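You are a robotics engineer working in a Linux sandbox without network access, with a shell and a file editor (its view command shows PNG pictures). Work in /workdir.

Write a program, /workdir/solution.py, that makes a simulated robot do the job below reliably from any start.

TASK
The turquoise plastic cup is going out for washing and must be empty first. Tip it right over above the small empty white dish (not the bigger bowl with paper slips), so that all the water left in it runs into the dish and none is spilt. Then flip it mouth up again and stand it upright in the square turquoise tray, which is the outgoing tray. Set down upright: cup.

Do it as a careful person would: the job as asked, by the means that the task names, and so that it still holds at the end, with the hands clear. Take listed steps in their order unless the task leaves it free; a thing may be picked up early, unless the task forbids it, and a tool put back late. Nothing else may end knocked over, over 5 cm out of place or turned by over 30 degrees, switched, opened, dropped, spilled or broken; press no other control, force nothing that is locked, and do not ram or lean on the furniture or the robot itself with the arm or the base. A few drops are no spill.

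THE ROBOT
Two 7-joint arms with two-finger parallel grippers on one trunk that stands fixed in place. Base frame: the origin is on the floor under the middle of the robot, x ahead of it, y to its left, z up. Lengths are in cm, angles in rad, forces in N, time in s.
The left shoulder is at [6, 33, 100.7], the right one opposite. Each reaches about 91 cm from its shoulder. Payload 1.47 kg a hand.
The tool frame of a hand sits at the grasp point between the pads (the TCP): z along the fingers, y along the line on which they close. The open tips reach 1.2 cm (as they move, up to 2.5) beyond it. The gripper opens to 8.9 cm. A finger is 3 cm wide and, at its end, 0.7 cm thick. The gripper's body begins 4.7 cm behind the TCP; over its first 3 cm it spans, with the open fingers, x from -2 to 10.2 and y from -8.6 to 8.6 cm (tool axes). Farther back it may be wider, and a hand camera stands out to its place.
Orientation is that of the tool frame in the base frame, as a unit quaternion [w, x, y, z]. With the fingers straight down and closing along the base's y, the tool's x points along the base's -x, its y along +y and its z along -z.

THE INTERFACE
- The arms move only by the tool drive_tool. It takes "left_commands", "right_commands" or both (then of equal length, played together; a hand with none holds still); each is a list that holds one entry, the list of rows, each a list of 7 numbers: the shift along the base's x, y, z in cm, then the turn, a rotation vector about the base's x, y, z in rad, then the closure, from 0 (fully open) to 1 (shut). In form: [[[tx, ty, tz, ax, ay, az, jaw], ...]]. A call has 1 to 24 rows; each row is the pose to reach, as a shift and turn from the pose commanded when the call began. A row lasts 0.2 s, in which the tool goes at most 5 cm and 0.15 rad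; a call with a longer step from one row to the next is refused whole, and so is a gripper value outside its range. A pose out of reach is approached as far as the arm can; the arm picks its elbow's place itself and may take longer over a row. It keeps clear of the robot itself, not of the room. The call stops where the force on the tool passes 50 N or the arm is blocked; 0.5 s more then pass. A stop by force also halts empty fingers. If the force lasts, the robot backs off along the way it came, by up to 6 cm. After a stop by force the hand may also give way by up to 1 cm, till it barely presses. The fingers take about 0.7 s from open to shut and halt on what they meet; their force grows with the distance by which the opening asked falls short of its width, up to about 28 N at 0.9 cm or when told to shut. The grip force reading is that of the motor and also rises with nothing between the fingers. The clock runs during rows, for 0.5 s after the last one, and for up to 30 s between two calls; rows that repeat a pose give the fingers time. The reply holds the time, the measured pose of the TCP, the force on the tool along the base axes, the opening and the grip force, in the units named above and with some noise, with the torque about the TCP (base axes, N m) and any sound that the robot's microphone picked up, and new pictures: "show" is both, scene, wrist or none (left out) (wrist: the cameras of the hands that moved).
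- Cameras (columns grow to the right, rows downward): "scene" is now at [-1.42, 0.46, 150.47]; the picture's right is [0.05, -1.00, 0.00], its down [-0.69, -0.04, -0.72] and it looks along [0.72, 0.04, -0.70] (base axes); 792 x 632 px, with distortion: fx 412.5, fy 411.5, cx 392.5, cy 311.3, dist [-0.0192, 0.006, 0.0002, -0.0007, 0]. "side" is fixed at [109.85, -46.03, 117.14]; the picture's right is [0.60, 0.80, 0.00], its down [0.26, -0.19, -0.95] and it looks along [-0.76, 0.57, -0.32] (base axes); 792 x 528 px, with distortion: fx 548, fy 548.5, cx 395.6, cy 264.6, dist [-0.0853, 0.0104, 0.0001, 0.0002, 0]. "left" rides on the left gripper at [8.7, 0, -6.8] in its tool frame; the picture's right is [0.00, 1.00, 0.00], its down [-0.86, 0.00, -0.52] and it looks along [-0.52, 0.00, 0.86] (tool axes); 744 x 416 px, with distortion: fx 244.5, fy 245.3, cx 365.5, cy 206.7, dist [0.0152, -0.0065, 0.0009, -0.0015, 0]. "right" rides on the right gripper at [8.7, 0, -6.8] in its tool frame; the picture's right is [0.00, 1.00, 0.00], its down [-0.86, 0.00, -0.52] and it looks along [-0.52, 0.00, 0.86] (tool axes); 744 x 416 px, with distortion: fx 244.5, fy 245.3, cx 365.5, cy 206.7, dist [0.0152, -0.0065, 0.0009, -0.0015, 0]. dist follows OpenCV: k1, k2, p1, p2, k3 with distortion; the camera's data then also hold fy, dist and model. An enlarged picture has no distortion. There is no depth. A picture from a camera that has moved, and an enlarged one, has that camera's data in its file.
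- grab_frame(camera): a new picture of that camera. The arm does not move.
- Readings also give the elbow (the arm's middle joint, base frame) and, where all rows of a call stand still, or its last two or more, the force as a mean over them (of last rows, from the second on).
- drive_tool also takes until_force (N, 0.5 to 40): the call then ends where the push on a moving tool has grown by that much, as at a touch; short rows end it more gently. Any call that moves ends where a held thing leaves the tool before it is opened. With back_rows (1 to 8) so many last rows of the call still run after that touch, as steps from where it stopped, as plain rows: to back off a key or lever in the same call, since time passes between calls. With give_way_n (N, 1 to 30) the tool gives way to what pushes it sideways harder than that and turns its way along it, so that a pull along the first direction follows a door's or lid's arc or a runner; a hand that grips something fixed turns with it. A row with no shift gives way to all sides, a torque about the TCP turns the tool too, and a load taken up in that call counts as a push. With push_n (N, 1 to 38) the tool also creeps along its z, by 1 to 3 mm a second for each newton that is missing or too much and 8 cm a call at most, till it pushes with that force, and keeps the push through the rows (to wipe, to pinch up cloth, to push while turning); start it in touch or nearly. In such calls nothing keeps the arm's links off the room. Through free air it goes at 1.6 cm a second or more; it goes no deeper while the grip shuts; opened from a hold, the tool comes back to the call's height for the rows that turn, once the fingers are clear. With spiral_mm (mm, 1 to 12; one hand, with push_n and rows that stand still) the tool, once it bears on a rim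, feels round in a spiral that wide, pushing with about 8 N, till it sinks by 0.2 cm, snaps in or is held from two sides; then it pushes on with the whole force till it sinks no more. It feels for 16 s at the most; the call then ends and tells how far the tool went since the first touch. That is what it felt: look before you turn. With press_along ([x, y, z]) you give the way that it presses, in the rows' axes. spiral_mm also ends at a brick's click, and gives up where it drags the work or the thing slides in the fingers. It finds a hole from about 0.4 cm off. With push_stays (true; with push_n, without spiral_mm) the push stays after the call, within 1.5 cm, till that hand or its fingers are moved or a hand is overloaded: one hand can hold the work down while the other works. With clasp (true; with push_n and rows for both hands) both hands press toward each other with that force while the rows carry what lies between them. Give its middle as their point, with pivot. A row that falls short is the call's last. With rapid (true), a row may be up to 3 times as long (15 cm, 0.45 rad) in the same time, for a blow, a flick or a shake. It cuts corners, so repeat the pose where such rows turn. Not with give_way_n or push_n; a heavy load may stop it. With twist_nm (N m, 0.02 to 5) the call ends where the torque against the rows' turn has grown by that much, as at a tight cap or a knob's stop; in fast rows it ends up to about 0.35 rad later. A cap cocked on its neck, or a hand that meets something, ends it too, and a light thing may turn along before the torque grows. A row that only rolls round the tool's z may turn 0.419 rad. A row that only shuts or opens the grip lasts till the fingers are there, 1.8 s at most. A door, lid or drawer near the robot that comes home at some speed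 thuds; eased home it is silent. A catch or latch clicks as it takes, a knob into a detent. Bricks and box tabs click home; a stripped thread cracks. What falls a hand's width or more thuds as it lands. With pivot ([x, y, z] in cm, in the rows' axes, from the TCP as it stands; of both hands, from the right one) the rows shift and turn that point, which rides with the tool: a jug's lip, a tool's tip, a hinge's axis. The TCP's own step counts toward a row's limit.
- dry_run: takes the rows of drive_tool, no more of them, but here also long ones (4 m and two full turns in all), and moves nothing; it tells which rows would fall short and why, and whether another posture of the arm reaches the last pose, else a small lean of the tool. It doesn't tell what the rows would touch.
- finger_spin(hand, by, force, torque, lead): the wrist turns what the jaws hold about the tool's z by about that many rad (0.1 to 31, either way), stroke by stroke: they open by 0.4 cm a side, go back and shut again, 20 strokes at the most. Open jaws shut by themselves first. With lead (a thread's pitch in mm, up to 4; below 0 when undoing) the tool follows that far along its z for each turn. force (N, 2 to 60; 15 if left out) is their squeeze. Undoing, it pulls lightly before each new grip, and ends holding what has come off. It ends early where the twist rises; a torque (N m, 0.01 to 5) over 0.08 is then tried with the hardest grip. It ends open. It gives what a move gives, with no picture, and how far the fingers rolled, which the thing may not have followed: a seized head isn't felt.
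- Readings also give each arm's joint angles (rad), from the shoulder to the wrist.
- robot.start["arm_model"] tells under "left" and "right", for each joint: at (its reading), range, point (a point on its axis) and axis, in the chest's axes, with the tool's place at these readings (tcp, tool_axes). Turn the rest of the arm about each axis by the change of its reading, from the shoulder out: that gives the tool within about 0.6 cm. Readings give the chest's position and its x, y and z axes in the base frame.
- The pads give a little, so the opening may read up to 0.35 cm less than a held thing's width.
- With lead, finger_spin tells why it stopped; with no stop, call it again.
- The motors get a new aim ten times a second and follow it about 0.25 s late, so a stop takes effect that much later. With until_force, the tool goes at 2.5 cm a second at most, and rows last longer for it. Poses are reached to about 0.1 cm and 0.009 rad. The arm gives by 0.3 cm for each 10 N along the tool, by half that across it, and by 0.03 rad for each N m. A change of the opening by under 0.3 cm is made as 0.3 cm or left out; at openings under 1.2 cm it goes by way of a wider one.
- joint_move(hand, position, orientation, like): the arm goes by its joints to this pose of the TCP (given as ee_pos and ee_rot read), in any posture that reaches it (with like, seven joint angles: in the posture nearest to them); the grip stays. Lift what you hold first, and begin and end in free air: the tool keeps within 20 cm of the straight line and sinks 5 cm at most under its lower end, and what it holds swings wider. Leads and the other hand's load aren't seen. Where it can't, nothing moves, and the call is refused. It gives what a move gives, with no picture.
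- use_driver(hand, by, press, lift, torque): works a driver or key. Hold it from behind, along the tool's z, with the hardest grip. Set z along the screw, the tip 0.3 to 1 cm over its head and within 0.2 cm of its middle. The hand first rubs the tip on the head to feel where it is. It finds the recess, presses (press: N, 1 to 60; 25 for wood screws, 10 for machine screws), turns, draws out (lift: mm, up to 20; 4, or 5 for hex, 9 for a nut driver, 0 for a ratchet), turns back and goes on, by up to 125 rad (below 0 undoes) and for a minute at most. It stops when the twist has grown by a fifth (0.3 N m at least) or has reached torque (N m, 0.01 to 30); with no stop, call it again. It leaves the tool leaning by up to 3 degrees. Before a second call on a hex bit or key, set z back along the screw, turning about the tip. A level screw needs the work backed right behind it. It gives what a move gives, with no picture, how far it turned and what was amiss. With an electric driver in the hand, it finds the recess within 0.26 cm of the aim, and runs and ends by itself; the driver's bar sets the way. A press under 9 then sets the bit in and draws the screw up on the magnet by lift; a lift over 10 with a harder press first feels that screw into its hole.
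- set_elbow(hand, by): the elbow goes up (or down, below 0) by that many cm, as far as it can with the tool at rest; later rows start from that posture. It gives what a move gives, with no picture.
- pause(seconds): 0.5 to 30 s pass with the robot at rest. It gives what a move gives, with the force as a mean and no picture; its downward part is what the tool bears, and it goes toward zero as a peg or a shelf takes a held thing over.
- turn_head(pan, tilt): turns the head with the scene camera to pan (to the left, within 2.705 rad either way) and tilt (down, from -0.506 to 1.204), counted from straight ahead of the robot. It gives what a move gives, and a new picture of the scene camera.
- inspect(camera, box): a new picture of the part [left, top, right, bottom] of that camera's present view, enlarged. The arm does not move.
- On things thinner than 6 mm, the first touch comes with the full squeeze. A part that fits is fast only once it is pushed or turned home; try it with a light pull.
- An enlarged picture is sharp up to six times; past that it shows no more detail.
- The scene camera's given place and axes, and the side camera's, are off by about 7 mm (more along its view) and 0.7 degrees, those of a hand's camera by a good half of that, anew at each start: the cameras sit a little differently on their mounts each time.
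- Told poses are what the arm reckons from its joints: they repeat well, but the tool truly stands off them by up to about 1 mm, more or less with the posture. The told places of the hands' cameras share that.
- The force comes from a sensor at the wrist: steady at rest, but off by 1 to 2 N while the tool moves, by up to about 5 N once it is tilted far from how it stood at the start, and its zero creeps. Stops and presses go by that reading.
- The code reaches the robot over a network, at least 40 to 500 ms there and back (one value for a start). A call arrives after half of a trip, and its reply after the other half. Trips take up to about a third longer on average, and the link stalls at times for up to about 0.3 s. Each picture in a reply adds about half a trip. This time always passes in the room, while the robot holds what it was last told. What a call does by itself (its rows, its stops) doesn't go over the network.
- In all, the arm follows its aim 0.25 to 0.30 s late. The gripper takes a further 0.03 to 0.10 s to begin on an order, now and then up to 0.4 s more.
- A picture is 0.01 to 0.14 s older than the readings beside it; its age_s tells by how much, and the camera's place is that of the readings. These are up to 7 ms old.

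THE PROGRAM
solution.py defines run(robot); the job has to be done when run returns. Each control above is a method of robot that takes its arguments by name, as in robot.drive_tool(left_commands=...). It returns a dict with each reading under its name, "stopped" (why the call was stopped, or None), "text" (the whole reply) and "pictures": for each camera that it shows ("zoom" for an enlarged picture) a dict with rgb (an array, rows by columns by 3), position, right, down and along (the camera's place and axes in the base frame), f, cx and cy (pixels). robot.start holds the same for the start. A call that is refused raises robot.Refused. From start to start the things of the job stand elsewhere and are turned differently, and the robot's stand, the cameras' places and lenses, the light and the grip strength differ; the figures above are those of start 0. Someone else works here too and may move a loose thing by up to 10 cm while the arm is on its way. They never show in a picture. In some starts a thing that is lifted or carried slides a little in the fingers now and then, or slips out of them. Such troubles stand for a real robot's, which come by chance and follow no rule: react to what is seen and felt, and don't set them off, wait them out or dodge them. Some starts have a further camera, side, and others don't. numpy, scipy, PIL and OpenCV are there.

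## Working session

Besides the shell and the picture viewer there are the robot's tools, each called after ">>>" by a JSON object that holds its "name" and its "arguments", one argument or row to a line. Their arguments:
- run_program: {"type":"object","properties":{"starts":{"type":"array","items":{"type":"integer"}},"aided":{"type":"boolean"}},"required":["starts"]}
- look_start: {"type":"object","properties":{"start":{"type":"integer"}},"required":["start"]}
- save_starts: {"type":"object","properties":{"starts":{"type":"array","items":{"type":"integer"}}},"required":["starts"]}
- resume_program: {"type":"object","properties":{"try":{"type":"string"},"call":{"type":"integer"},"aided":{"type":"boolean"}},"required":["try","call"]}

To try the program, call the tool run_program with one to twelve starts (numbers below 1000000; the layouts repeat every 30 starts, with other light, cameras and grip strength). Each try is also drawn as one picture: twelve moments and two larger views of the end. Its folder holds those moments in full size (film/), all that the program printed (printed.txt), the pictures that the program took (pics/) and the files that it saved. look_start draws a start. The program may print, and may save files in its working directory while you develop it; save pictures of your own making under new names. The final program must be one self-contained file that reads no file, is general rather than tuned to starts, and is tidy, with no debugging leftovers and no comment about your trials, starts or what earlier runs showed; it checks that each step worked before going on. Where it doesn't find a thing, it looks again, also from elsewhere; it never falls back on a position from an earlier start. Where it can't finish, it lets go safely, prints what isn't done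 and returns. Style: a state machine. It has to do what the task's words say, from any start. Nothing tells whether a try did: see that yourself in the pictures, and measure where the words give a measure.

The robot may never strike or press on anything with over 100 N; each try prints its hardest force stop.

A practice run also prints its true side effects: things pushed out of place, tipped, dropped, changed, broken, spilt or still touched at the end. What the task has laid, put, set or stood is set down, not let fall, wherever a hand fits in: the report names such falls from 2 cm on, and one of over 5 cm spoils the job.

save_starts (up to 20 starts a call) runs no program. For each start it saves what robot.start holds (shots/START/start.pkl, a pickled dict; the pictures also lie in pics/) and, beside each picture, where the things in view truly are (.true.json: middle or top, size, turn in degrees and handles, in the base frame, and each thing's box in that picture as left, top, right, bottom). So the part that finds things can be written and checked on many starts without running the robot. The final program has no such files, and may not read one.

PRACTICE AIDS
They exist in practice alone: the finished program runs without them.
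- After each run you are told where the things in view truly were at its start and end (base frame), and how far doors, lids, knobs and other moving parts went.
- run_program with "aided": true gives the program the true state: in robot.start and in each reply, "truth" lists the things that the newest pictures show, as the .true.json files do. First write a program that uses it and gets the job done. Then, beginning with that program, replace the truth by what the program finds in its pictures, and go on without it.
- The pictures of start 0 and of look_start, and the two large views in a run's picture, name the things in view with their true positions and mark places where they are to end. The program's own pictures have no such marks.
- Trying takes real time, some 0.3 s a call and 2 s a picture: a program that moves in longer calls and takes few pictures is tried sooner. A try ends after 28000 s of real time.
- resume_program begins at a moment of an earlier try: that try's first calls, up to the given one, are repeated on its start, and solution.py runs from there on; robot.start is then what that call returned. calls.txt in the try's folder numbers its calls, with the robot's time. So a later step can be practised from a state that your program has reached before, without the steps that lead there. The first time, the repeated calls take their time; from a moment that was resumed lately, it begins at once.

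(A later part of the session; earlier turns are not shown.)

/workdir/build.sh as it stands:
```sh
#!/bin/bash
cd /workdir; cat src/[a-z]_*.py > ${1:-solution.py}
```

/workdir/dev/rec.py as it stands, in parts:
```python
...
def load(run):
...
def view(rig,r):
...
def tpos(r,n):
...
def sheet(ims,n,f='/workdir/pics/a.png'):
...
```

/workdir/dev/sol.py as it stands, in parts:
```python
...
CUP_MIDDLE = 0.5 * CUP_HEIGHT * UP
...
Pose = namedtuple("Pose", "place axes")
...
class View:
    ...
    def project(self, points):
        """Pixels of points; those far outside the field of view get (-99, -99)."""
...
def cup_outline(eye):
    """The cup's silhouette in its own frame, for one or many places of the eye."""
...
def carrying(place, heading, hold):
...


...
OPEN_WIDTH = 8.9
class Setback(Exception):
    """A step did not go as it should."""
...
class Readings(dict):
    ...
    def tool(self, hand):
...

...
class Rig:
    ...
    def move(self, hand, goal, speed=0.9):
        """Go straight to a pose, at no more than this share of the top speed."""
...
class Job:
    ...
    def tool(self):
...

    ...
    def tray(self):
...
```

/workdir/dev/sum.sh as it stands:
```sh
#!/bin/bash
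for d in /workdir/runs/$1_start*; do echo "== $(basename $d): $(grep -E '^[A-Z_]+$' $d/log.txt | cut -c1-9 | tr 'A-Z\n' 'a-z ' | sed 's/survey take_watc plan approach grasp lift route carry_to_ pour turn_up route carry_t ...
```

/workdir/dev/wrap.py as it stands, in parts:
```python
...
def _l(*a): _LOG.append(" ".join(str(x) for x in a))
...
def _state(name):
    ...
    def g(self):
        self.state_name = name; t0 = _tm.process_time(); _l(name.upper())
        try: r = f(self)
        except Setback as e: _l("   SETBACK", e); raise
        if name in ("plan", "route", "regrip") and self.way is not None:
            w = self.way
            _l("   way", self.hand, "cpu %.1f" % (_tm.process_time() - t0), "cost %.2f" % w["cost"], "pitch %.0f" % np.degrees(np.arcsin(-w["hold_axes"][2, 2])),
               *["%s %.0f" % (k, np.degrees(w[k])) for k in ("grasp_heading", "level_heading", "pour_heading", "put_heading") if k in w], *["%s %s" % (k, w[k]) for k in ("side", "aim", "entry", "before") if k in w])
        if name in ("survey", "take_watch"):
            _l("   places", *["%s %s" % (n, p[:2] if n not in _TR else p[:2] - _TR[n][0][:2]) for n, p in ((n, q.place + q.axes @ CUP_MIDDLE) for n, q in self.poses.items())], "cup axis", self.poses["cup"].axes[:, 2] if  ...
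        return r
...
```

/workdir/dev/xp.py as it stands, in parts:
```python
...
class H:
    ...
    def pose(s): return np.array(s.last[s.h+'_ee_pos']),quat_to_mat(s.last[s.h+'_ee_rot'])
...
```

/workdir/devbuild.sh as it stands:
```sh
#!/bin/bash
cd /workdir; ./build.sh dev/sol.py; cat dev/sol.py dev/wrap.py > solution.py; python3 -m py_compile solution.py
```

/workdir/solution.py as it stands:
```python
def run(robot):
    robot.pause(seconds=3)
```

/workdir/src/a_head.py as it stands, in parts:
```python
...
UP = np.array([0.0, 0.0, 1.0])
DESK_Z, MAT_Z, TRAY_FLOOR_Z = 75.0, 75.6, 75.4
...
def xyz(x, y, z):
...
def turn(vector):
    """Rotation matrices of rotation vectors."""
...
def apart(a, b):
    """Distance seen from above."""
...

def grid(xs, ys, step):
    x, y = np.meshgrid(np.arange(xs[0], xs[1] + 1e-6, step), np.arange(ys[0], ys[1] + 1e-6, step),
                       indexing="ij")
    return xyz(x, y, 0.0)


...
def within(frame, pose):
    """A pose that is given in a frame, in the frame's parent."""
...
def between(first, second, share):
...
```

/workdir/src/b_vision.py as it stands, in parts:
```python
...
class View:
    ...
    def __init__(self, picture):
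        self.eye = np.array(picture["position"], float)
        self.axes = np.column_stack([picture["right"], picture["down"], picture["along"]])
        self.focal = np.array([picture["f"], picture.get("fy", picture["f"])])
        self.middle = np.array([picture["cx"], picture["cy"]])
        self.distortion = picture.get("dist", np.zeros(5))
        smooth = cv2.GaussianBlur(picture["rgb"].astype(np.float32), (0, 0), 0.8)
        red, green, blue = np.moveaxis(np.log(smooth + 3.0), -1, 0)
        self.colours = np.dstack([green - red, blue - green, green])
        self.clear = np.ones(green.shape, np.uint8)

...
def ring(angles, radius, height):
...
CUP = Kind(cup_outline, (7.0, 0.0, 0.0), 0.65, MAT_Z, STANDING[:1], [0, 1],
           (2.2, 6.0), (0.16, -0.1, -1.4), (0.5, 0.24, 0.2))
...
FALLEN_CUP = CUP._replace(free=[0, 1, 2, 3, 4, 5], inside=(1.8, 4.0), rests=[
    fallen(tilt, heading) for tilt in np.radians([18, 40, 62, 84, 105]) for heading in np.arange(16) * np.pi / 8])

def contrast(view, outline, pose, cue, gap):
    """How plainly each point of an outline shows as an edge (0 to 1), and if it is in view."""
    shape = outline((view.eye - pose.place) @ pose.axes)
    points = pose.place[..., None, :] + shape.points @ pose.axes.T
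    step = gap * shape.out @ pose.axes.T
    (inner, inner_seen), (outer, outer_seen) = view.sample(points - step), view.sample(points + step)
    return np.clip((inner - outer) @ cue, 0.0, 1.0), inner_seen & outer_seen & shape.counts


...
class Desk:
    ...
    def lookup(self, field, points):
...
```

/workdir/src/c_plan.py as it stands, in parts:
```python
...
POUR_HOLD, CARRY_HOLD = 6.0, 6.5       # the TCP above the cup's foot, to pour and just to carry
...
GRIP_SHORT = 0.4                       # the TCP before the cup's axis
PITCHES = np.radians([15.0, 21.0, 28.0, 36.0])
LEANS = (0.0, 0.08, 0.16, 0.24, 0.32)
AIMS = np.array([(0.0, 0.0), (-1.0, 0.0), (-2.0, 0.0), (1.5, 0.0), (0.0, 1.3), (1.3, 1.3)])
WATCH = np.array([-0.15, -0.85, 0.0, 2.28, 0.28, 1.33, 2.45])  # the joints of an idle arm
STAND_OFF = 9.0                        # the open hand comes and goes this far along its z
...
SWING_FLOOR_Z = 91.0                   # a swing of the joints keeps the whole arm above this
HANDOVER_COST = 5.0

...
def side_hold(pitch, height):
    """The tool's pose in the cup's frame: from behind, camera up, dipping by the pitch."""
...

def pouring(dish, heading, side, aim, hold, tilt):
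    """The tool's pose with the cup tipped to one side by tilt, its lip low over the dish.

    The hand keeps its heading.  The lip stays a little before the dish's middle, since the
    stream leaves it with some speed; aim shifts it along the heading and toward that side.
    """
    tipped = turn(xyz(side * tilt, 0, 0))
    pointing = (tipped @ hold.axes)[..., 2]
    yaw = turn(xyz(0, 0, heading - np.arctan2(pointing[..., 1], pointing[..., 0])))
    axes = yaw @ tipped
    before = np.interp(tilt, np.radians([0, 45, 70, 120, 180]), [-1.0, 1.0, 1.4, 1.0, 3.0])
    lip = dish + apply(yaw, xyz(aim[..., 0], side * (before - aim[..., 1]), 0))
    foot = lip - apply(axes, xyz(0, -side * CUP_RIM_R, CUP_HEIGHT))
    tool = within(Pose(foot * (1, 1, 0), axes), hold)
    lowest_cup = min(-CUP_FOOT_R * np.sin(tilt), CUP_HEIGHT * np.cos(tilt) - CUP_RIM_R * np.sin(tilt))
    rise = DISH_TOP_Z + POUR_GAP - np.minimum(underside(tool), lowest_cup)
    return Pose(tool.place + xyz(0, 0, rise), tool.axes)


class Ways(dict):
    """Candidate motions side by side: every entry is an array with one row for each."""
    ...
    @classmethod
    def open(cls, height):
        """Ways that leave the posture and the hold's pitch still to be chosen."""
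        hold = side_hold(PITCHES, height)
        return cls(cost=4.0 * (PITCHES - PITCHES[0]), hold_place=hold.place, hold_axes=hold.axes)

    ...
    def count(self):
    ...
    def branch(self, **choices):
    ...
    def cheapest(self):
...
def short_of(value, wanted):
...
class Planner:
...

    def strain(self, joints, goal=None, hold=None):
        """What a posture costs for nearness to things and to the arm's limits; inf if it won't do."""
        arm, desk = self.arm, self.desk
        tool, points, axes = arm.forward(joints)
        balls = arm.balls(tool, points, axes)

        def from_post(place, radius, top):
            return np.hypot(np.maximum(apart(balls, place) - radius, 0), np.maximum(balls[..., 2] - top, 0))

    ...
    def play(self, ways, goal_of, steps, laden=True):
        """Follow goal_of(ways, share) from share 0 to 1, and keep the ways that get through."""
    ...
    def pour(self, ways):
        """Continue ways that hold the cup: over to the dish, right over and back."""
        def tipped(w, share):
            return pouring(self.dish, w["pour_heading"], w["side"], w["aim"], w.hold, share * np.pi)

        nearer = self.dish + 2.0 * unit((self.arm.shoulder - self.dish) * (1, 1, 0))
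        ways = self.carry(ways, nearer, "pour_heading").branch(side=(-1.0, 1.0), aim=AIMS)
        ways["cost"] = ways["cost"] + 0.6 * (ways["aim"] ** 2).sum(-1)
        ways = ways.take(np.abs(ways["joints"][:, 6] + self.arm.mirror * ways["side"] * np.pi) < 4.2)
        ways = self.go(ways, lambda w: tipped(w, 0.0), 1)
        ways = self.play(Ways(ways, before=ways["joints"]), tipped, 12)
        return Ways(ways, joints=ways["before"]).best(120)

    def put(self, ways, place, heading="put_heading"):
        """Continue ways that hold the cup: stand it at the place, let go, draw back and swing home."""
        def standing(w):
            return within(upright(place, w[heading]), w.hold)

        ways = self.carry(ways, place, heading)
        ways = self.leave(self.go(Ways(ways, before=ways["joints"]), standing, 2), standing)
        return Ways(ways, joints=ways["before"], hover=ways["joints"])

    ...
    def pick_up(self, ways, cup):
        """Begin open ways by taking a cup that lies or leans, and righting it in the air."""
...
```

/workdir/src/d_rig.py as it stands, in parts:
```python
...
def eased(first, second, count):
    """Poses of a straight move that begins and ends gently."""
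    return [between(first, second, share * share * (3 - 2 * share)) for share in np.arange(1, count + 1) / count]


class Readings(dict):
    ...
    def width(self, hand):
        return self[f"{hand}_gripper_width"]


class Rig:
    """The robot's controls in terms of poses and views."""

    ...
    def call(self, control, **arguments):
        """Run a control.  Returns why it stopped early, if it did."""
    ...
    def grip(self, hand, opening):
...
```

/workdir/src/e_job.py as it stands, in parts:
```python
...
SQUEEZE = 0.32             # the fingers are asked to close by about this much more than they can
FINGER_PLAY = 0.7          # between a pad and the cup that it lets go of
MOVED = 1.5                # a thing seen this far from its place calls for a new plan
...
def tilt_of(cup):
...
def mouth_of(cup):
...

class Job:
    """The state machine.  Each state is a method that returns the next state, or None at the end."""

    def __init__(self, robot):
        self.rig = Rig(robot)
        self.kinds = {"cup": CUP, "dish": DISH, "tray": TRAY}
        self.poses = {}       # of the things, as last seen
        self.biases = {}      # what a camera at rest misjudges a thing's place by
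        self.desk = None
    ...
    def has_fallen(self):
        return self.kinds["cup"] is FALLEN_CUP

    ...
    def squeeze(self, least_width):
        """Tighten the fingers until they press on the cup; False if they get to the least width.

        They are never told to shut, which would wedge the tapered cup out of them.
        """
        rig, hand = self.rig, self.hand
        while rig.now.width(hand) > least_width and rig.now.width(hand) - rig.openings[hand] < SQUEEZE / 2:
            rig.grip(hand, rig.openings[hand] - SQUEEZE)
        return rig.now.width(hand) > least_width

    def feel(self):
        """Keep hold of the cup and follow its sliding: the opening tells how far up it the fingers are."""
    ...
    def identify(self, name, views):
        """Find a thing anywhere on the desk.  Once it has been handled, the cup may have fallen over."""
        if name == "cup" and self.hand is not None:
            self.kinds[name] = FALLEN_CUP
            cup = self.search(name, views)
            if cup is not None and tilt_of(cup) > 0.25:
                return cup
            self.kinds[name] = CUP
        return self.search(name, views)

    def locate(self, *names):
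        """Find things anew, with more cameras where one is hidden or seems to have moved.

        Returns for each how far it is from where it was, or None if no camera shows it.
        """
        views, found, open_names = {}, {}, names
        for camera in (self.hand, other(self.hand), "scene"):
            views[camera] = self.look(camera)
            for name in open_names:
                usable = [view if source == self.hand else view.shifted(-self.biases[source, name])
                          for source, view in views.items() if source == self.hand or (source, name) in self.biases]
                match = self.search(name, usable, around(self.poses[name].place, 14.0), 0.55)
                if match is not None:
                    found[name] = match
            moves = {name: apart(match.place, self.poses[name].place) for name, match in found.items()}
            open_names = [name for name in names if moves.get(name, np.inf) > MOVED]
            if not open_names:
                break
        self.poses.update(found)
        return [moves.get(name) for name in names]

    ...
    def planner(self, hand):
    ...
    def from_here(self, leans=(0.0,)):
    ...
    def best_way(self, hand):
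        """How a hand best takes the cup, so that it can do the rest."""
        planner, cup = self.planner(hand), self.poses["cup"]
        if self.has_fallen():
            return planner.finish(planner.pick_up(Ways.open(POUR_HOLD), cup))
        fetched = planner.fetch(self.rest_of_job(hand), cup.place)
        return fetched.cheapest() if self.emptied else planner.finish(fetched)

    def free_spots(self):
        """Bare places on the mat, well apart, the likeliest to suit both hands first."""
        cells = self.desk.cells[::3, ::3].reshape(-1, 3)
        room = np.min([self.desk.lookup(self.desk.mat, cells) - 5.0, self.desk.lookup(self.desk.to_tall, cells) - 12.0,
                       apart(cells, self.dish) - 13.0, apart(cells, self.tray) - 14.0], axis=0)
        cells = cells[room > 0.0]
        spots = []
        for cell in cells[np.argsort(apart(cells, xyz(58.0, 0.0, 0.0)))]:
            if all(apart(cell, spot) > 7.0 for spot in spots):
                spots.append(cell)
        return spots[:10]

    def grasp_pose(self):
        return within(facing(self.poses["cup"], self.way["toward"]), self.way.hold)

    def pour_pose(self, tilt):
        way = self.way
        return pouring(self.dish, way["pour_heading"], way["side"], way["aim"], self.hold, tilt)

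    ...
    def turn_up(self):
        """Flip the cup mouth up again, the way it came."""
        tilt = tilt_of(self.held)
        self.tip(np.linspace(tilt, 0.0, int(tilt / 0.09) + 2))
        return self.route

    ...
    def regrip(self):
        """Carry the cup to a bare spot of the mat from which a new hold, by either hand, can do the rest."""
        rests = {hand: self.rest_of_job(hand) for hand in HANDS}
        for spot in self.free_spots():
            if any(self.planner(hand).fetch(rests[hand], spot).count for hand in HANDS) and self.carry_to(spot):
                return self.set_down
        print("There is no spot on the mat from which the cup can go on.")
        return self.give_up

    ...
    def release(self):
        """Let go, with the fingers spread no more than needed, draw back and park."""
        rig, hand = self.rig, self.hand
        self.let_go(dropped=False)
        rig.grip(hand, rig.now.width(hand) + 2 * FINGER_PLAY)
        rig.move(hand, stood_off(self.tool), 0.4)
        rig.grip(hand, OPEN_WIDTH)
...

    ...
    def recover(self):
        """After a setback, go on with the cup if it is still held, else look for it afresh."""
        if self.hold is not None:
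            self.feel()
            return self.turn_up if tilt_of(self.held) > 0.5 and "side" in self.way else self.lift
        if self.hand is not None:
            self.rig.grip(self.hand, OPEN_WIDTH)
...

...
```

```bash
cd /workdir && ./devbuild.sh && cat > dev/t27.py <<'E'
from rec import *
rig,d=load(sys.argv[1]); ims=[]
for i,r in enumerate(d['rec']):
    if i<int(sys.argv[2]): continue
    p=Pose(*r['poses']['cup']); t=r['truth']['cup']
    print(i,r['state'],r['camera'],'before: mid',p.place+p.axes@CUP_MIDDLE,'axis',p.axes[:,2],'| true',t['centre'],t['tilt'],t['yaw'])
    v=view(rig,r); img=v.rgb.copy()
    nxt=d['rec'][min(i+1,len(d['rec'])-1)]; q=Pose(*nxt['poses']['cup'])
    sc=4; big=cv2.resize(img,None,fx=sc,fy=sc,interpolation=cv2.INTER_CUBIC)
    for pose,col in((p,(255,0,0)),(q,(255,255,0))):
        sh=cup_outline((v.eye-pose.place)@pose.axes); px=v.project(pose.place+sh.points@pose.axes.T)
        for u in px: cv2.circle(big,tuple(((u+0.5)*sc).round().astype(int)),2,col,-1)
    u=(v.project(tpos(r,'cup'))*sc).round().astype(int); big=np.pad(big,((600,600),(600,600),(0,0))); u=np.clip(u,-300,[big.shape[1]-900,big.shape[0]-900])+600
    h=200; ims.append(cv2.putText(big[u[1]-h:u[1]+h,u[0]-h:u[0]+h].copy(),f"{i} {r['camera']}",(5,20),0,0.7,(255,255,255),2))
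sheet(ims[-12:],4)
E
cd dev && python3 t27.py 012_start41 16
```

```text
16 survey left before: mid [64.13 -3.89 79.85] axis [0. 0. 1.] | true [63.7, -0.1, 78.8] 85 87.0
17 survey right before: mid [64.13 -3.89 79.85] axis [0. 0. 1.] | true [63.7, -0.1, 78.8] 85 87.0
18 survey left before: mid [64.13 -3.89 79.85] axis [0. 0. 1.] | true [63.7, -0.1, 78.8] 85 87.0
19 survey right before: mid [64.13 -3.89 79.85] axis [0. 0. 1.] | true [63.7, -0.1, 78.8] 85 87.0
20 take_watch left before: mid [63.85 -0.36 78.65] axis [-0.99  0.04  0.15] | true [63.7, -0.1, 78.8] 85 87.0
21 take_watch right before: mid [63.85 -0.36 78.65] axis [-0.99  0.04  0.15] | true [63.7, -0.1, 78.8] 85 87.0
22 take_watch scene before: mid [63.85 -0.36 78.65] axis [-0.99  0.04  0.15] | true [63.7, -0.1, 78.8] 85 87.0
23 approach left before: mid [63.85 -0.36 78.65] axis [-0.99  0.04  0.15] | true [63.7, -0.1, 78.8] 85 87.0
24 approach left before: mid [63.51 -0.05 81.08] axis [-0.82 -0.02 -0.58] | true [63.7, -0.1, 78.8] 85 87.0
25 approach right before: mid [63.51 -0.05 81.08] axis [-0.82 -0.02 -0.58] | true [63.7, -0.1, 78.8] 85 87.0
26 approach scene before: mid [63.51 -0.05 81.08] axis [-0.82 -0.02 -0.58] | true [63.7, -0.1, 78.8] 85 87.0
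```

View /workdir/pics/a.png

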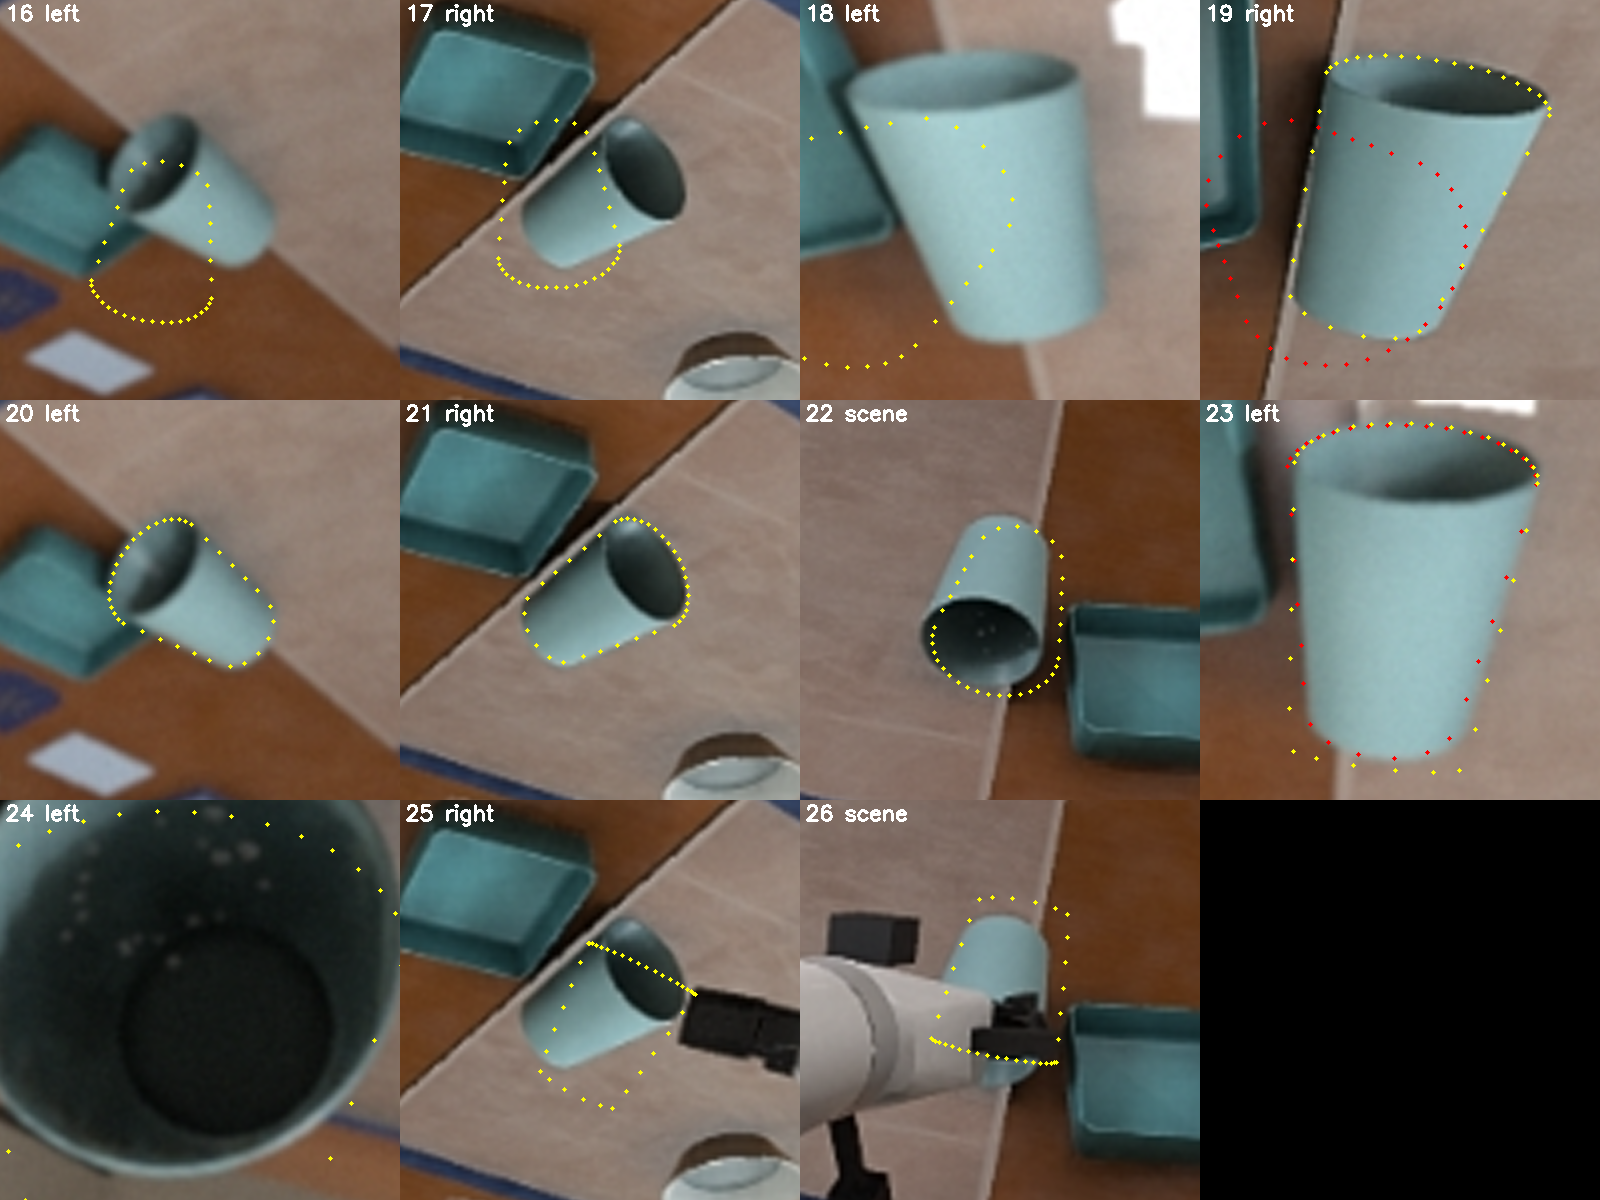

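```bash
cd /workdir && grep -B12 -A14 "left the tool" runs/012_start34/log.txt | cut -c1-230 | head -40; dev/sum.sh 012 120 3; cat dev/t26.py
```

```text
      drive_tool left t 84.2 [76.67, 25.07, 86.56] [ 0.35  0.74 -0.02  1.67 -1.88  0.97  2.44] w 6.81 4.0 F [0.4, -0.3, -0.5] 
ROUTE
   locate ['left', 'right'] tray moved 0.08 at [ 56.46 -14.58] err [-0.24 -0.08];
   hold [-0.36 -0.12  5.86] pitch 14.1 err [0.09 0.28 0.15] {'yaw': -42.0, 'tilt': 1, 'foot_top_z': [80.5, 89.1]}
   way left cpu 0.6 cost 1.07 pitch 14 put_heading -21 before [ 0.7   0.61  0.2   1.91 -2.45  0.85  2.65]
CARRY_TO_TRAY
      drive_tool left t 90.0 [66.33, 5.19, 86.42] [ 0.54  0.57  0.09  1.96 -2.19  0.95  2.61] w 6.81 4.3 F [0.3, -0.2, -0.4] 
      drive_tool left t 94.2 [56.13, -14.54, 86.24] [ 0.67  0.62  0.24  1.91 -2.44  0.87  2.62] w 6.81 3.7 F [0.4, 0.0, -0.7] 
   locate ['left', 'right'] tray moved 0.43 at [ 56.86 -14.42] err [0.16 0.08];
   hold [-0.36 -0.12  5.86] pitch 14.1 err [0.21 0.05 0.13] {'yaw': -99.0, 'tilt': 0, 'foot_top_z': [80.2, 88.8]}
SET_DOWN
      drive_tool left t 96.6 [56.51, -14.32, 85.75] [ 0.66  0.63  0.23  1.91 -2.47  0.87  2.64] w 6.81 3.9 F [0.4, 0.0, -0.5] 
      drive_tool left t 100.9 [56.4, -14.43, 80.22] [ 0.67  0.76  0.23  1.87 -2.52  0.95  2.7 ] w 6.6 0.0 F [0.3, -0.1, -0.3] stopped in row 19 (left hand): the held thing left the tool; the commanded pose is now the measured one
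      drive_tool left t 102.9 [56.41, -14.43, 80.26] [ 0.67  0.76  0.23  1.87 -2.52  0.95  2.7 ] w 6.6 20.2 F [0.3, -0.2, 0.0] 
RELEASE
      drive_tool left t 104.6 [56.41, -14.43, 80.26] [ 0.67  0.76  0.23  1.87 -2.52  0.95  2.7 ] w 8.0 0.1 F [0.5, -0.2, -0.2] 
      drive_tool left t 107.4 [48.31, -11.23, 82.46] [ 0.7   0.55  0.29  2.19 -2.45  1.07  2.75] w 8.0 0.0 F [0.6, -0.5, -0.4] 
      drive_tool left t 109.1 [48.34, -11.23, 82.45] [ 0.7   0.55  0.29  2.19 -2.45  1.07  2.75] w 8.88 0.0 F [0.6, -0.3, -0.3] 
      drive_tool left t 112.0 [48.25, -11.21, 104.97] [ 0.61  0.04  0.32  2.16 -2.08  0.63  2.32] w 8.88 0.1 F [0.6, -0.4, -0.4] 
      joint_move left t 114.3 [52.56, 27.41, 114.82] [ 0.2  -0.41  0.18  2.23 -0.89  0.97  2.37] w 8.88 0.1 F [0.7, -0.2, -0.2] 
      joint_move left t 116.8 [37.02, 31.5, 117.23] [-0.18 -0.85  0.02  2.28  0.3   1.34  2.43] w 8.88 0.0 F [0.5, 0.3, -0.2] 
CHECK
   locate ['left'] cup moved 0.30 at [ 56.5  -14.33] err [-0.2   0.17]; tray moved 0.26 at [ 56.67 -14.6 ] err [-0.03 -0.1 ];
FINISH
== 012_start30: PLAIN 
== 012_start31: PLAIN 
== 012_start32: survey take_watc plan approach grasp lift route carry_to_ pour turn_up route carry_to_ route carry_to_ set_down release check finish 
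   locate ['left', 'right', 'scene'] cup moved 0.67 at [81.02 17.98] err [ 0.42 -0.02]; dish moved None at [64.82 14.67]
== 012_start33: PLAIN 
== 012_start34: PLAIN 
== 012_start35: survey take_watc plan approach grasp lift route carry_to_ pour turn_up route carry_to_ recover lift route recover survey take_watc plan approach grasp lift route carry_to_ set_down recover lift route carry_to_ set_down release check finish 
   SETBACK stopped in row 12 (left hand): the held thing left the tool; the commanded pose is now the measured one
   SETBACK the cup has left the fingers
   SETBACK the cup did not come to stand
== 012_start36: PLAIN 
   locate ['left', 'right', 'scene'] dish moved None at [84.73 30.31] err [-0.07  0.21];
== 012_start37: PLAIN 
== 012_start38: PLAIN 
   locate ['left', 'right', 'scene'] tray moved None at [ 65.48 -26.71] err [-0.02 -0.11];
== 012_start39: survey take_watc plan approach grasp lift route carry_to_ pour turn_up recover lift route recover survey take_watc plan approach grasp lift route carry_to_ set_down release check finish 
   SETBACK stopped in row 18 (left hand): the held thing left the tool; the commanded pose is now the measured one
   SETBACK the cup has left the fingers
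   locate ['left', 'right', 'scene'] cup moved 0.52 at [75.44 30.71] err [0.04 0.51]; dish moved None at [75.68 29.18] e
== 012_start40: survey take_watc plan approach grasp lift route carry_to_ pour turn_up route regrip set_down release check plan approach grasp lift route carry_to_ set_down release check finish 
== 012_start41: survey take_watc plan approach grasp lift route carry_to_ pour turn_up route carry_to_ recover recover survey take_watc plan approach start_ove plan give_up 
   SETBACK stopped in row 10 (left hand): the held thing left the tool; the commanded pose is now the measured one
   SETBACK the cup has left the fingers
from rec import *
import sys
rng=np.random.default_rng(int(sys.argv[1]))
runs=sorted(glob.glob('/workdir/runs/009_start*')); ok=[]
for k in range(int(sys.argv[2])):
    run=runs[rng.integers(len(runs))].split('/')[-1]; rig,d=load(run); r=d['rec'][7]
    desk=Desk.__new__(Desk); desk.__dict__.update(d['desk']); dish,tray=r['places']['dish'],r['places']['tray']
    while 1:
        p=dish+rng.uniform()*(tray-dish)+xyz(*rng.normal(0,5,2),0); p[2]=MAT_Z
        if apart(p,dish)>11.5 and apart(p,tray)>10.5: break
    h=rng.uniform(-np.pi,np.pi); f=fallen(np.radians(84),h); cup=Pose(p+f.place,f.axes); o=[]; t0=time.process_time()
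    for hand in HANDS:
        pl=Planner(rig.arms[hand],desk,dish,tray,rig.arms[other(hand)].balls_at(WATCH))
        w=pl.finish(pl.pick_up(Ways.open(POUR_HOLD),cup))
        o.append('-' if w is None else '%.1f%s'%(w['cost'],'' if 'put_heading' in w else 'h'))
    ok.append(o!=['-','-']); print(run,p[:2],'mouth %.0f'%np.degrees(h),o,'%.1fs'%(time.process_time()-t0))
print(np.mean(ok))
```

```bash
cd /workdir && python3 dev/wid.py 012 | cut -c1-420
```

```text
012_start30 6.88/18 6.88/19 <-0.4,6.0,14> 6.88/18 <-0.4,6.0,13> |POU 6.88/18 6.88/17 6.88/17 |TUR 6.88/18 6.88/17 <-0.4,6.0,14> |CAR 6.88/17 6.88/17 <-0.4,6.0,14> 6.88/18 6.88/18 |REL
012_start31 6.80/4 6.80/4 <-0.3,6.0,14> 6.80/4 <-0.3,6.0,15> |POU 6.80/4 6.80/4 6.80/3 |TUR 6.80/4 6.80/4 <-0.3,6.0,14> |CAR 6.80/3 <-0.3,6.0,14> 6.80/4 6.72/3 |REL
012_start32 6.89/18 6.89/18 <-0.3,6.1,26> 6.89/18 <-0.4,6.1,26> |POU 6.89/18 6.89/17 6.81/16 |TUR 6.81/15 6.68/27 6.68/17 <-0.5,5.3,25> |CAR 6.68/17 6.55/16 <-0.5,4.7,25> <-0.5,4.7,25> |CAR 6.55/16 <-0.5,4.7,25> 6.55/16 6.55/16 |REL
012_start33 6.88/5 6.88/6 <-0.5,6.0,16> 6.88/5 <-0.4,6.0,14> |POU 6.88/6 6.88/5 6.88/5 |TUR 6.88/5 6.88/5 <-0.4,6.1,16> |CAR 6.88/5 6.88/5 <-0.4,6.1,16> 6.88/5 6.84/5 |REL
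012_start34 6.81/4 6.81/4 <-0.4,5.9,14> 6.81/5 <-0.4,5.8,14> |POU 6.81/4 6.81/5 6.81/4 |TUR 6.81/4 6.81/4 <-0.4,5.9,14> |CAR 6.81/4 6.81/4 <-0.4,5.9,14> 6.81/4 6.60/0 6.60/20 |REL
012_start35 6.95/17 6.95/18 <-0.4,6.0,14> 6.95/18 <-0.4,6.0,13> |POU 6.95/18 6.95/17 6.95/17 |TUR 6.80/20 6.80/20 <-0.5,5.7,14> |CAR 6.72/1 6.55/0 6.28/1 5.92/0 5.65/1 5.25/1 7.08/18 7.05/20 <-0.3,6.9,12> |CAR 7.05/19 <-0.3,6.9,12> 7.05/19 6.95/18 6.95/18 <-0.3,6.5,12> |CAR 6.95/17 <-0.3,6.5,12> 6.95/17 6.95/17 |REL
012_start36 6.80/18 6.80/17 <-0.3,6.0,15> 6.80/18 <-0.5,6.0,16> |POU 6.80/17 6.80/17 6.80/17 |TUR 6.80/17 6.80/17 <-0.5,6.0,16> |CAR 6.80/17 6.80/16 <-0.5,6.0,16> 6.80/17 6.80/17 |REL
012_start37 6.96/20 7.04/20 <-0.4,6.4,14> 7.04/20 <-0.4,6.3,12> |POU 7.04/20 7.04/19 7.04/19 |TUR 7.04/19 7.04/20 <-0.4,6.3,12> |CAR 7.04/19 7.04/19 <-0.4,6.3,12> 7.04/19 7.04/19 |REL
012_start38 6.85/18 6.85/18 <-0.4,6.0,14> 6.85/19 <-0.4,6.0,14> |POU 6.85/18 6.85/18 6.85/18 |TUR 6.85/18 6.85/18 <-0.5,6.1,15> |CAR 6.85/17 6.85/18 <-0.5,6.1,15> 6.85/18 6.85/18 |REL
012_start39 6.97/19 6.97/18 <-0.4,6.0,14> 6.84/17 <-0.4,5.8,24> |POU 6.84/16 6.84/16 6.84/16 |TUR 6.84/16 6.84/11 6.55/1 6.24/0 5.93/0 5.59/0 5.33/0 7.05/19 7.05/19 <-0.3,6.4,11> |CAR 7.05/19 6.97/16 <-0.3,6.0,11> 6.97/16 6.97/17 |REL
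012_start40 6.92/18 6.84/16 <-0.5,5.9,14> 6.84/17 <-0.5,5.9,14> |POU 6.84/17 6.71/17 6.71/16 6.71/17 |TUR 6.53/16 6.37/22 6.37/22 <-0.8,3.7,14> |REG 6.19/19 6.19/19 6.16/18 |REL 7.05/18 7.05/17 <-0.3,6.5,13> |CAR 7.05/18 7.05/17 <-0.3,6.5,13> 7.05/17 7.05/17 |REL
012_start41 7.00/19 7.00/19 <-0.3,5.9,14> 7.00/19 <-0.3,5.9,14> |POU 7.00/19 7.00/18 7.00/18 |TUR 7.00/18 6.88/15 <-0.4,5.5,14> |CAR 6.80/16 6.56/0 6.24/0 5.96/0 5.55/0
```

```bash
cd /workdir && python3 - <<'E'
import re
def sub(f,a,b,n=1):
    s=open(f).read(); assert s.count(a)>=1,(f,a); assert n!=1 or s.count(a)==1,(f,a,s.count(a)); open(f,'w').write(s.replace(a,b))
V,P,R,J='src/b_vision.py','src/c_plan.py','src/d_rig.py','src/e_job.py'
sub(V,'''def contrast(view,''','''def as_it_lies(cup):
    """The kind of a fallen cup whose tilt and height are known; a single view cannot tell them."""
    below = xyz(*(cup.place + cup.axes @ CUP_MIDDLE)[:2], MAT_Z)
    rests = [within(Pose(np.zeros(3), turn(angle * UP)), Pose(cup.place - below, cup.axes))
             for angle in np.linspace(-0.6, 0.6, 5)]
    return FALLEN_CUP._replace(free=[0, 1, 5], rests=rests)


def contrast(view,''')
sub(P,'''PITCHES = np.radians([15.0, 21.0, 28.0, 36.0])
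''','''PITCHES = np.radians([15.0, 21.0, 28.0, 36.0])
PICK_UP_PITCHES = np.radians([-2.0, 6.0, 15.0, 25.0, 36.0])
''')
sub(P,'''WATCH = np''','''ASIDES = np.r_[np.zeros((1, 3)), ring(np.arange(16) * np.pi / 8, 13.0, 0.0)[0]]
WATCH = np''')
sub(P,'''def pouring(dish, heading, side, aim, hold, tilt):
    """The tool's pose with the cup tipped to one side by tilt, its lip low over the dish.

    The hand keeps its heading.  The lip stays a little before the dish's middle, since the
    stream leaves it with some speed; aim shifts it along the heading and toward that side.
    """
''','''def pouring(dish, way, hold, tilt):
    """The tool's pose with the cup tipped to one side by tilt, its lip low over the dish.

    The hand keeps its heading.  The lip stays a little before the dish's middle, since the
    stream leaves it with some speed; the way's aim shifts it along the heading and toward that
    side.  Its aside takes the emptied cup off the dish while the mouth comes up.
    """
    heading, side, aim = way["pour_heading"], way["side"], way["aim"]
    dish = dish + smooth(np.interp(tilt, np.radians([10, 115]), [1.0, 0.0])) * way["aside"]
''')
sub(P,'''    def open(cls, height):
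        """Ways that leave the posture and the hold's pitch still to be chosen."""
        hold = side_hold(PITCHES, height)
        return cls(cost=4.0 * (PITCHES - PITCHES[0]), hold_place''','''    def open(cls, height, pitches=PITCHES):
        """Ways that leave the posture and the hold's pitch still to be chosen."""
        hold = side_hold(pitches, height)
        return cls(cost=4.0 * np.abs(pitches - PITCHES[0]), hold_place''')
sub(P,'''pouring(self.dish, w["pour_heading"], w["side"], w["aim"], w.hold, share * np.pi)''','''pouring(self.dish, w, w.hold, share * np.pi)''')
sub(P,'''.branch(side=(-1.0, 1.0), aim=AIMS)''','''.branch(side=(-1.0, 1.0), aim=AIMS, aside=ASIDES[:1])''')
sub(P,'''    def put(self, ways, place''','''    def flip(self, ways, poured, tilt):
        """Continue ways that hold the cup tipped as it was poured: turn it up, ending over bare mat."""
        ways = ways.branch(aside=ASIDES, **{name: [poured[name]] for name in ("pour_heading", "side", "aim")})
        spots = self.dish + ways["aside"]
        ways["cost"] = 0.15 * apart(spots, self.tray) + 0.1 * short_of(self.bareness(spots), 0.0)
        return self.play(ways, lambda w, share: pouring(self.dish, w, w.hold, (1.0 - share) * tilt), 14)

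    def put(self, ways, place''')
sub(P,'''    def strain(self, joints''','''    def bareness(self, spots):
        """How much more room than it needs a cup would have at spots of the mat."""
        desk = self.desk
        return np.min([desk.lookup(desk.mat, spots) - 5.0, desk.lookup(desk.to_tall, spots) - 12.0,
                       apart(spots, self.dish) - 13.0, apart(spots, self.tray) - 14.0], axis=0)

    def free_spots(self):
        """Bare spots of the mat, well apart, the likeliest to suit both hands first."""
        cells = self.desk.cells[::3, ::3].reshape(-1, 3)
        cells = cells[self.bareness(cells) > 0.0]
        spots = []
        for cell in cells[np.argsort(apart(cells, BETWEEN_HANDS))]:
            if all(apart(cell, spot) > 7.0 for spot in spots):
                spots.append(cell)
        return spots[:10]

    def strain(self, joints''')
sub(P,'''HANDOVER_COST = 5.0''','''BETWEEN_HANDS = xyz(58.0, 0.0, 0.0)
HANDOVER_COST = 5.0''')
sub('src/a_head.py','''def grid(xs''','''def smooth(share):
    """A share from 0 to 1 that begins and ends gently."""
    return share * share * (3 - 2 * share)


def grid(xs''')
sub(V,'''        smooth = cv2.Gaussian''','''        blurred = cv2.Gaussian''')
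sub(V,'np.log(smooth + 3.0)','np.log(blurred + 3.0)')
sub(R,'''between(first, second, share * share * (3 - 2 * share)) for share in np.arange(1, count + 1) / count]''','''between(first, second, share) for share in smooth(np.arange(1, count + 1) / count)]''')
sub(R,'''        return self[f"{hand}_gripper_width"]
''','''        return self[f"{hand}_gripper_width"]

    def pinch(self, hand):
        return self[f"{hand}_finger_force"]
''')
s=open(J).read()
a=s.index('    def free_spots(self):'); b=s.index('    def grasp_pose(self):'); s=s[:a]+s[b:]
s=s.replace('self.free_spots()','self.planner(self.hand).free_spots()'); open(J,'w').write(s)
sub(J,'''        way = self.way
        return pouring(self.dish, way["pour_heading"], way["side"], way["aim"], self.hold, tilt)''','''        return pouring(self.dish, self.way, self.hold, tilt)''')
sub(J,'''self.kinds["cup"] is FALLEN_CUP''','''self.kinds["cup"] is not CUP''')
sub(J,'''            if cup is not None and tilt_of(cup) > 0.25:
                return cup''','''            if cup is not None and tilt_of(cup) > 0.25:
                self.kinds[name] = as_it_lies(cup)
                return cup''')
sub(J,'''moves = {name: apart(match.place, self.poses[name].place) for''','''moves = {name: moved_by(match, self.poses[name]) for''')
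sub(J,'''class Job:''','''def moved_by(first, second):
    return max(apart(first.place, second.place), apart(mouth_of(first), mouth_of(second)))


class Job:''')
sub(J,'''        while rig.now.width(hand) > least_width and rig.now.width(hand) - rig.openings[hand] < SQUEEZE / 2:
            rig.grip(hand, rig.openings[hand] - SQUEEZE)''','''        while rig.now.pinch(hand) < FIRM_N and least_width < rig.now.width(hand) < rig.openings[hand] + 2 * SQUEEZE:
            rig.grip(hand, rig.openings[hand] - SQUEEZE)''')
sub(J,'''FINGER_PLAY''','''FIRM_N = 8.0               # the least pinch of a sound grip
FINGER_PLAY''',0)
s=open(J).read(); s=s.replace('''2 * FIRM_N = 8.0               # the least pinch of a sound grip
FINGER_PLAY''','2 * FINGER_PLAY'); open(J,'w').write(s)
sub(J,'''planner.pick_up(Ways.open(POUR_HOLD), cup)''','''planner.pick_up(Ways.open(POUR_HOLD, PICK_UP_PITCHES), cup)''')
sub(J,'''        """Flip the cup mouth up again, the way it came."""
        tilt = tilt_of(self.held)
''','''        """Flip the cup mouth up again.  Once empty, it leaves the filled dish as it turns."""
        tilt = tilt_of(self.held)
        if self.emptied:
            self.way = self.planner(self.hand).flip(self.from_here(), self.way, tilt).cheapest() or self.way
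''')
sub(J,'''        if self.hold is not None:
            self.feel()
            return self.turn_up''','''        if self.hold is not None:
            self.rig.call("pause", seconds=1.0)
            self.feel()
            return self.turn_up''')
sub('dev/wrap.py','if name in ("plan", "route", "regrip") and','if name in ("plan", "route", "regrip", "turn_up") and')
sub('dev/wrap.py','for k in ("side", "aim", ','for k in ("side", "aim", "aside", ')
sub('dev/t26.py','Ways.open(POUR_HOLD)','Ways.open(POUR_HOLD,PICK_UP_PITCHES)')
E
grep -n "FIRM_N\|FINGER_PLAY" src/e_job.py; ./devbuild.sh; cd dev; nproc; for s in 1 2 3 4; do python3 t26.py $s 14 > /tmp/c$s.txt & done; wait; cat /tmp/c?.txt | grep -E "'-', '-'|^[01]\.|h'"
```

```text
13:FIRM_N = 8.0               # the least pinch of a sound grip
14:FINGER_PLAY = 0.7          # between a pad and the cup that it lets go of
114:        while rig.now.pinch(hand) < FIRM_N and least_width < rig.now.width(hand) < rig.openings[hand] + 2 * SQUEEZE:
410:        rig.grip(hand, rig.now.width(hand) + 2 * FINGER_PLAY)
2
009_start22 [69.17  6.25] mouth -33 ['7.0h', '6.7h'] 1.3s
009_start23 [77.47 -0.78] mouth 14 ['-', '-'] 0.2s
009_start20 [71.34  3.68] mouth 90 ['1.2', '7.8h'] 2.0s
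009_start22 [64.91 -0.14] mouth 10 ['6.7h', '6.7h'] 1.5s
009_start19 [71.73  7.56] mouth 4 ['6.8h', '-'] 0.6s
009_start26 [62.36 -0.01] mouth 52 ['1.3', '6.8h'] 2.1s
009_start25 [61.87 -5.72] mouth -43 ['6.9h', '1.4'] 1.9s
0.9285714285714286
009_start27 [ 72.87 -10.42] mouth 36 ['-', '-'] 0.5s
009_start20 [65.25 -2.13] mouth -81 ['6.8h', '1.3'] 2.0s
009_start19 [68.09 -4.35] mouth 61 ['1.3', '6.9h'] 2.4s
009_start24 [70.27  2.54] mouth 66 ['-', '-'] 0.3s
009_start21 [ 76.05 -33.12] mouth -141 ['-', '-'] 0.5s
009_start21 [ 75.41 -12.77] mouth -34 ['-', '6.7h'] 0.9s
009_start23 [71.24 -9.19] mouth 69 ['-', '6.7h'] 0.6s
009_start21 [65.28  2.58] mouth 1 ['6.4h', '6.8h'] 1.1s
009_start18 [71.8  -4.64] mouth -98 ['-', '-'] 0.3s
0.7142857142857143
009_start17 [56.02  3.45] mouth 31 ['1.3', '6.2h'] 2.8s
009_start18 [66.83  0.29] mouth 53 ['3.6', '7.3h'] 2.1s
009_start24 [71.48  3.07] mouth 31 ['6.7h', '-'] 0.9s
009_start21 [ 75.84 -15.04] mouth -26 ['-', '8.7h'] 0.6s
009_start24 [68.25 -6.72] mouth -75 ['8.6h', '1.4'] 1.2s
009_start25 [85.95  2.92] mouth -7 ['-', '-'] 0.3s
009_start18 [86.24  4.85] mouth 26 ['-', '-'] 0.6s
0.8571428571428571
009_start25 [62.73 -5.61] mouth 51 ['2.7', '6.2h'] 2.3s
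009_start28 [89.35 -7.84] mouth 149 ['-', '-'] 0.3s
009_start20 [70.09 13.68] mouth -0 ['6.9h', '-'] 0.7s
009_start23 [78.2   7.72] mouth -96 ['-', '-'] 0.4s
009_start28 [71.1  -4.28] mouth 2 ['-', '8.8h'] 0.4s
009_start17 [ 51.62 -10.53] mouth -47 ['6.7h', '1.3'] 2.7s
009_start23 [78.74 12.67] mouth 42 ['-', '-'] 0.3s
009_start26 [59.99  4.5 ] mouth 32 ['1.4', '6.7h'] 2.6s
009_start22 [66.56  8.03] mouth -43 ['6.8h', '6.9h'] 1.5s
0.7857142857142857
```

```bash
cd /workdir && cat >> dev/wrap.py <<'E'
_DROP = False
if _DROP:
    _ctt = Job.carry_to_tray
    def carry_to_tray(self):
        if not hasattr(self, "did_drop"):
            self.did_drop = True
            rng = np.random.default_rng(int(abs(self.tray[0] * 1e4)))
            goal = carrying(self.tray, self.way["put_heading"], self.way.hold)
            gap = rng.uniform(4.0, 7.5); share = 1 - gap / apart(goal.place, self.tool.place)
            self.rig.move(self.hand, between(self.tool, goal, share), 0.6)
            w = self.rig.openings[self.hand]; self.rig.grip(self.hand, OPEN_WIDTH); self.rig.grip(self.hand, w)
            _l("   TESTDROP", gap)
            raise Setback("test drop")
        return _ctt(self)
    Job.carry_to_tray = carry_to_tray
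E
./devbuild.sh
```

```text
(no output)
```

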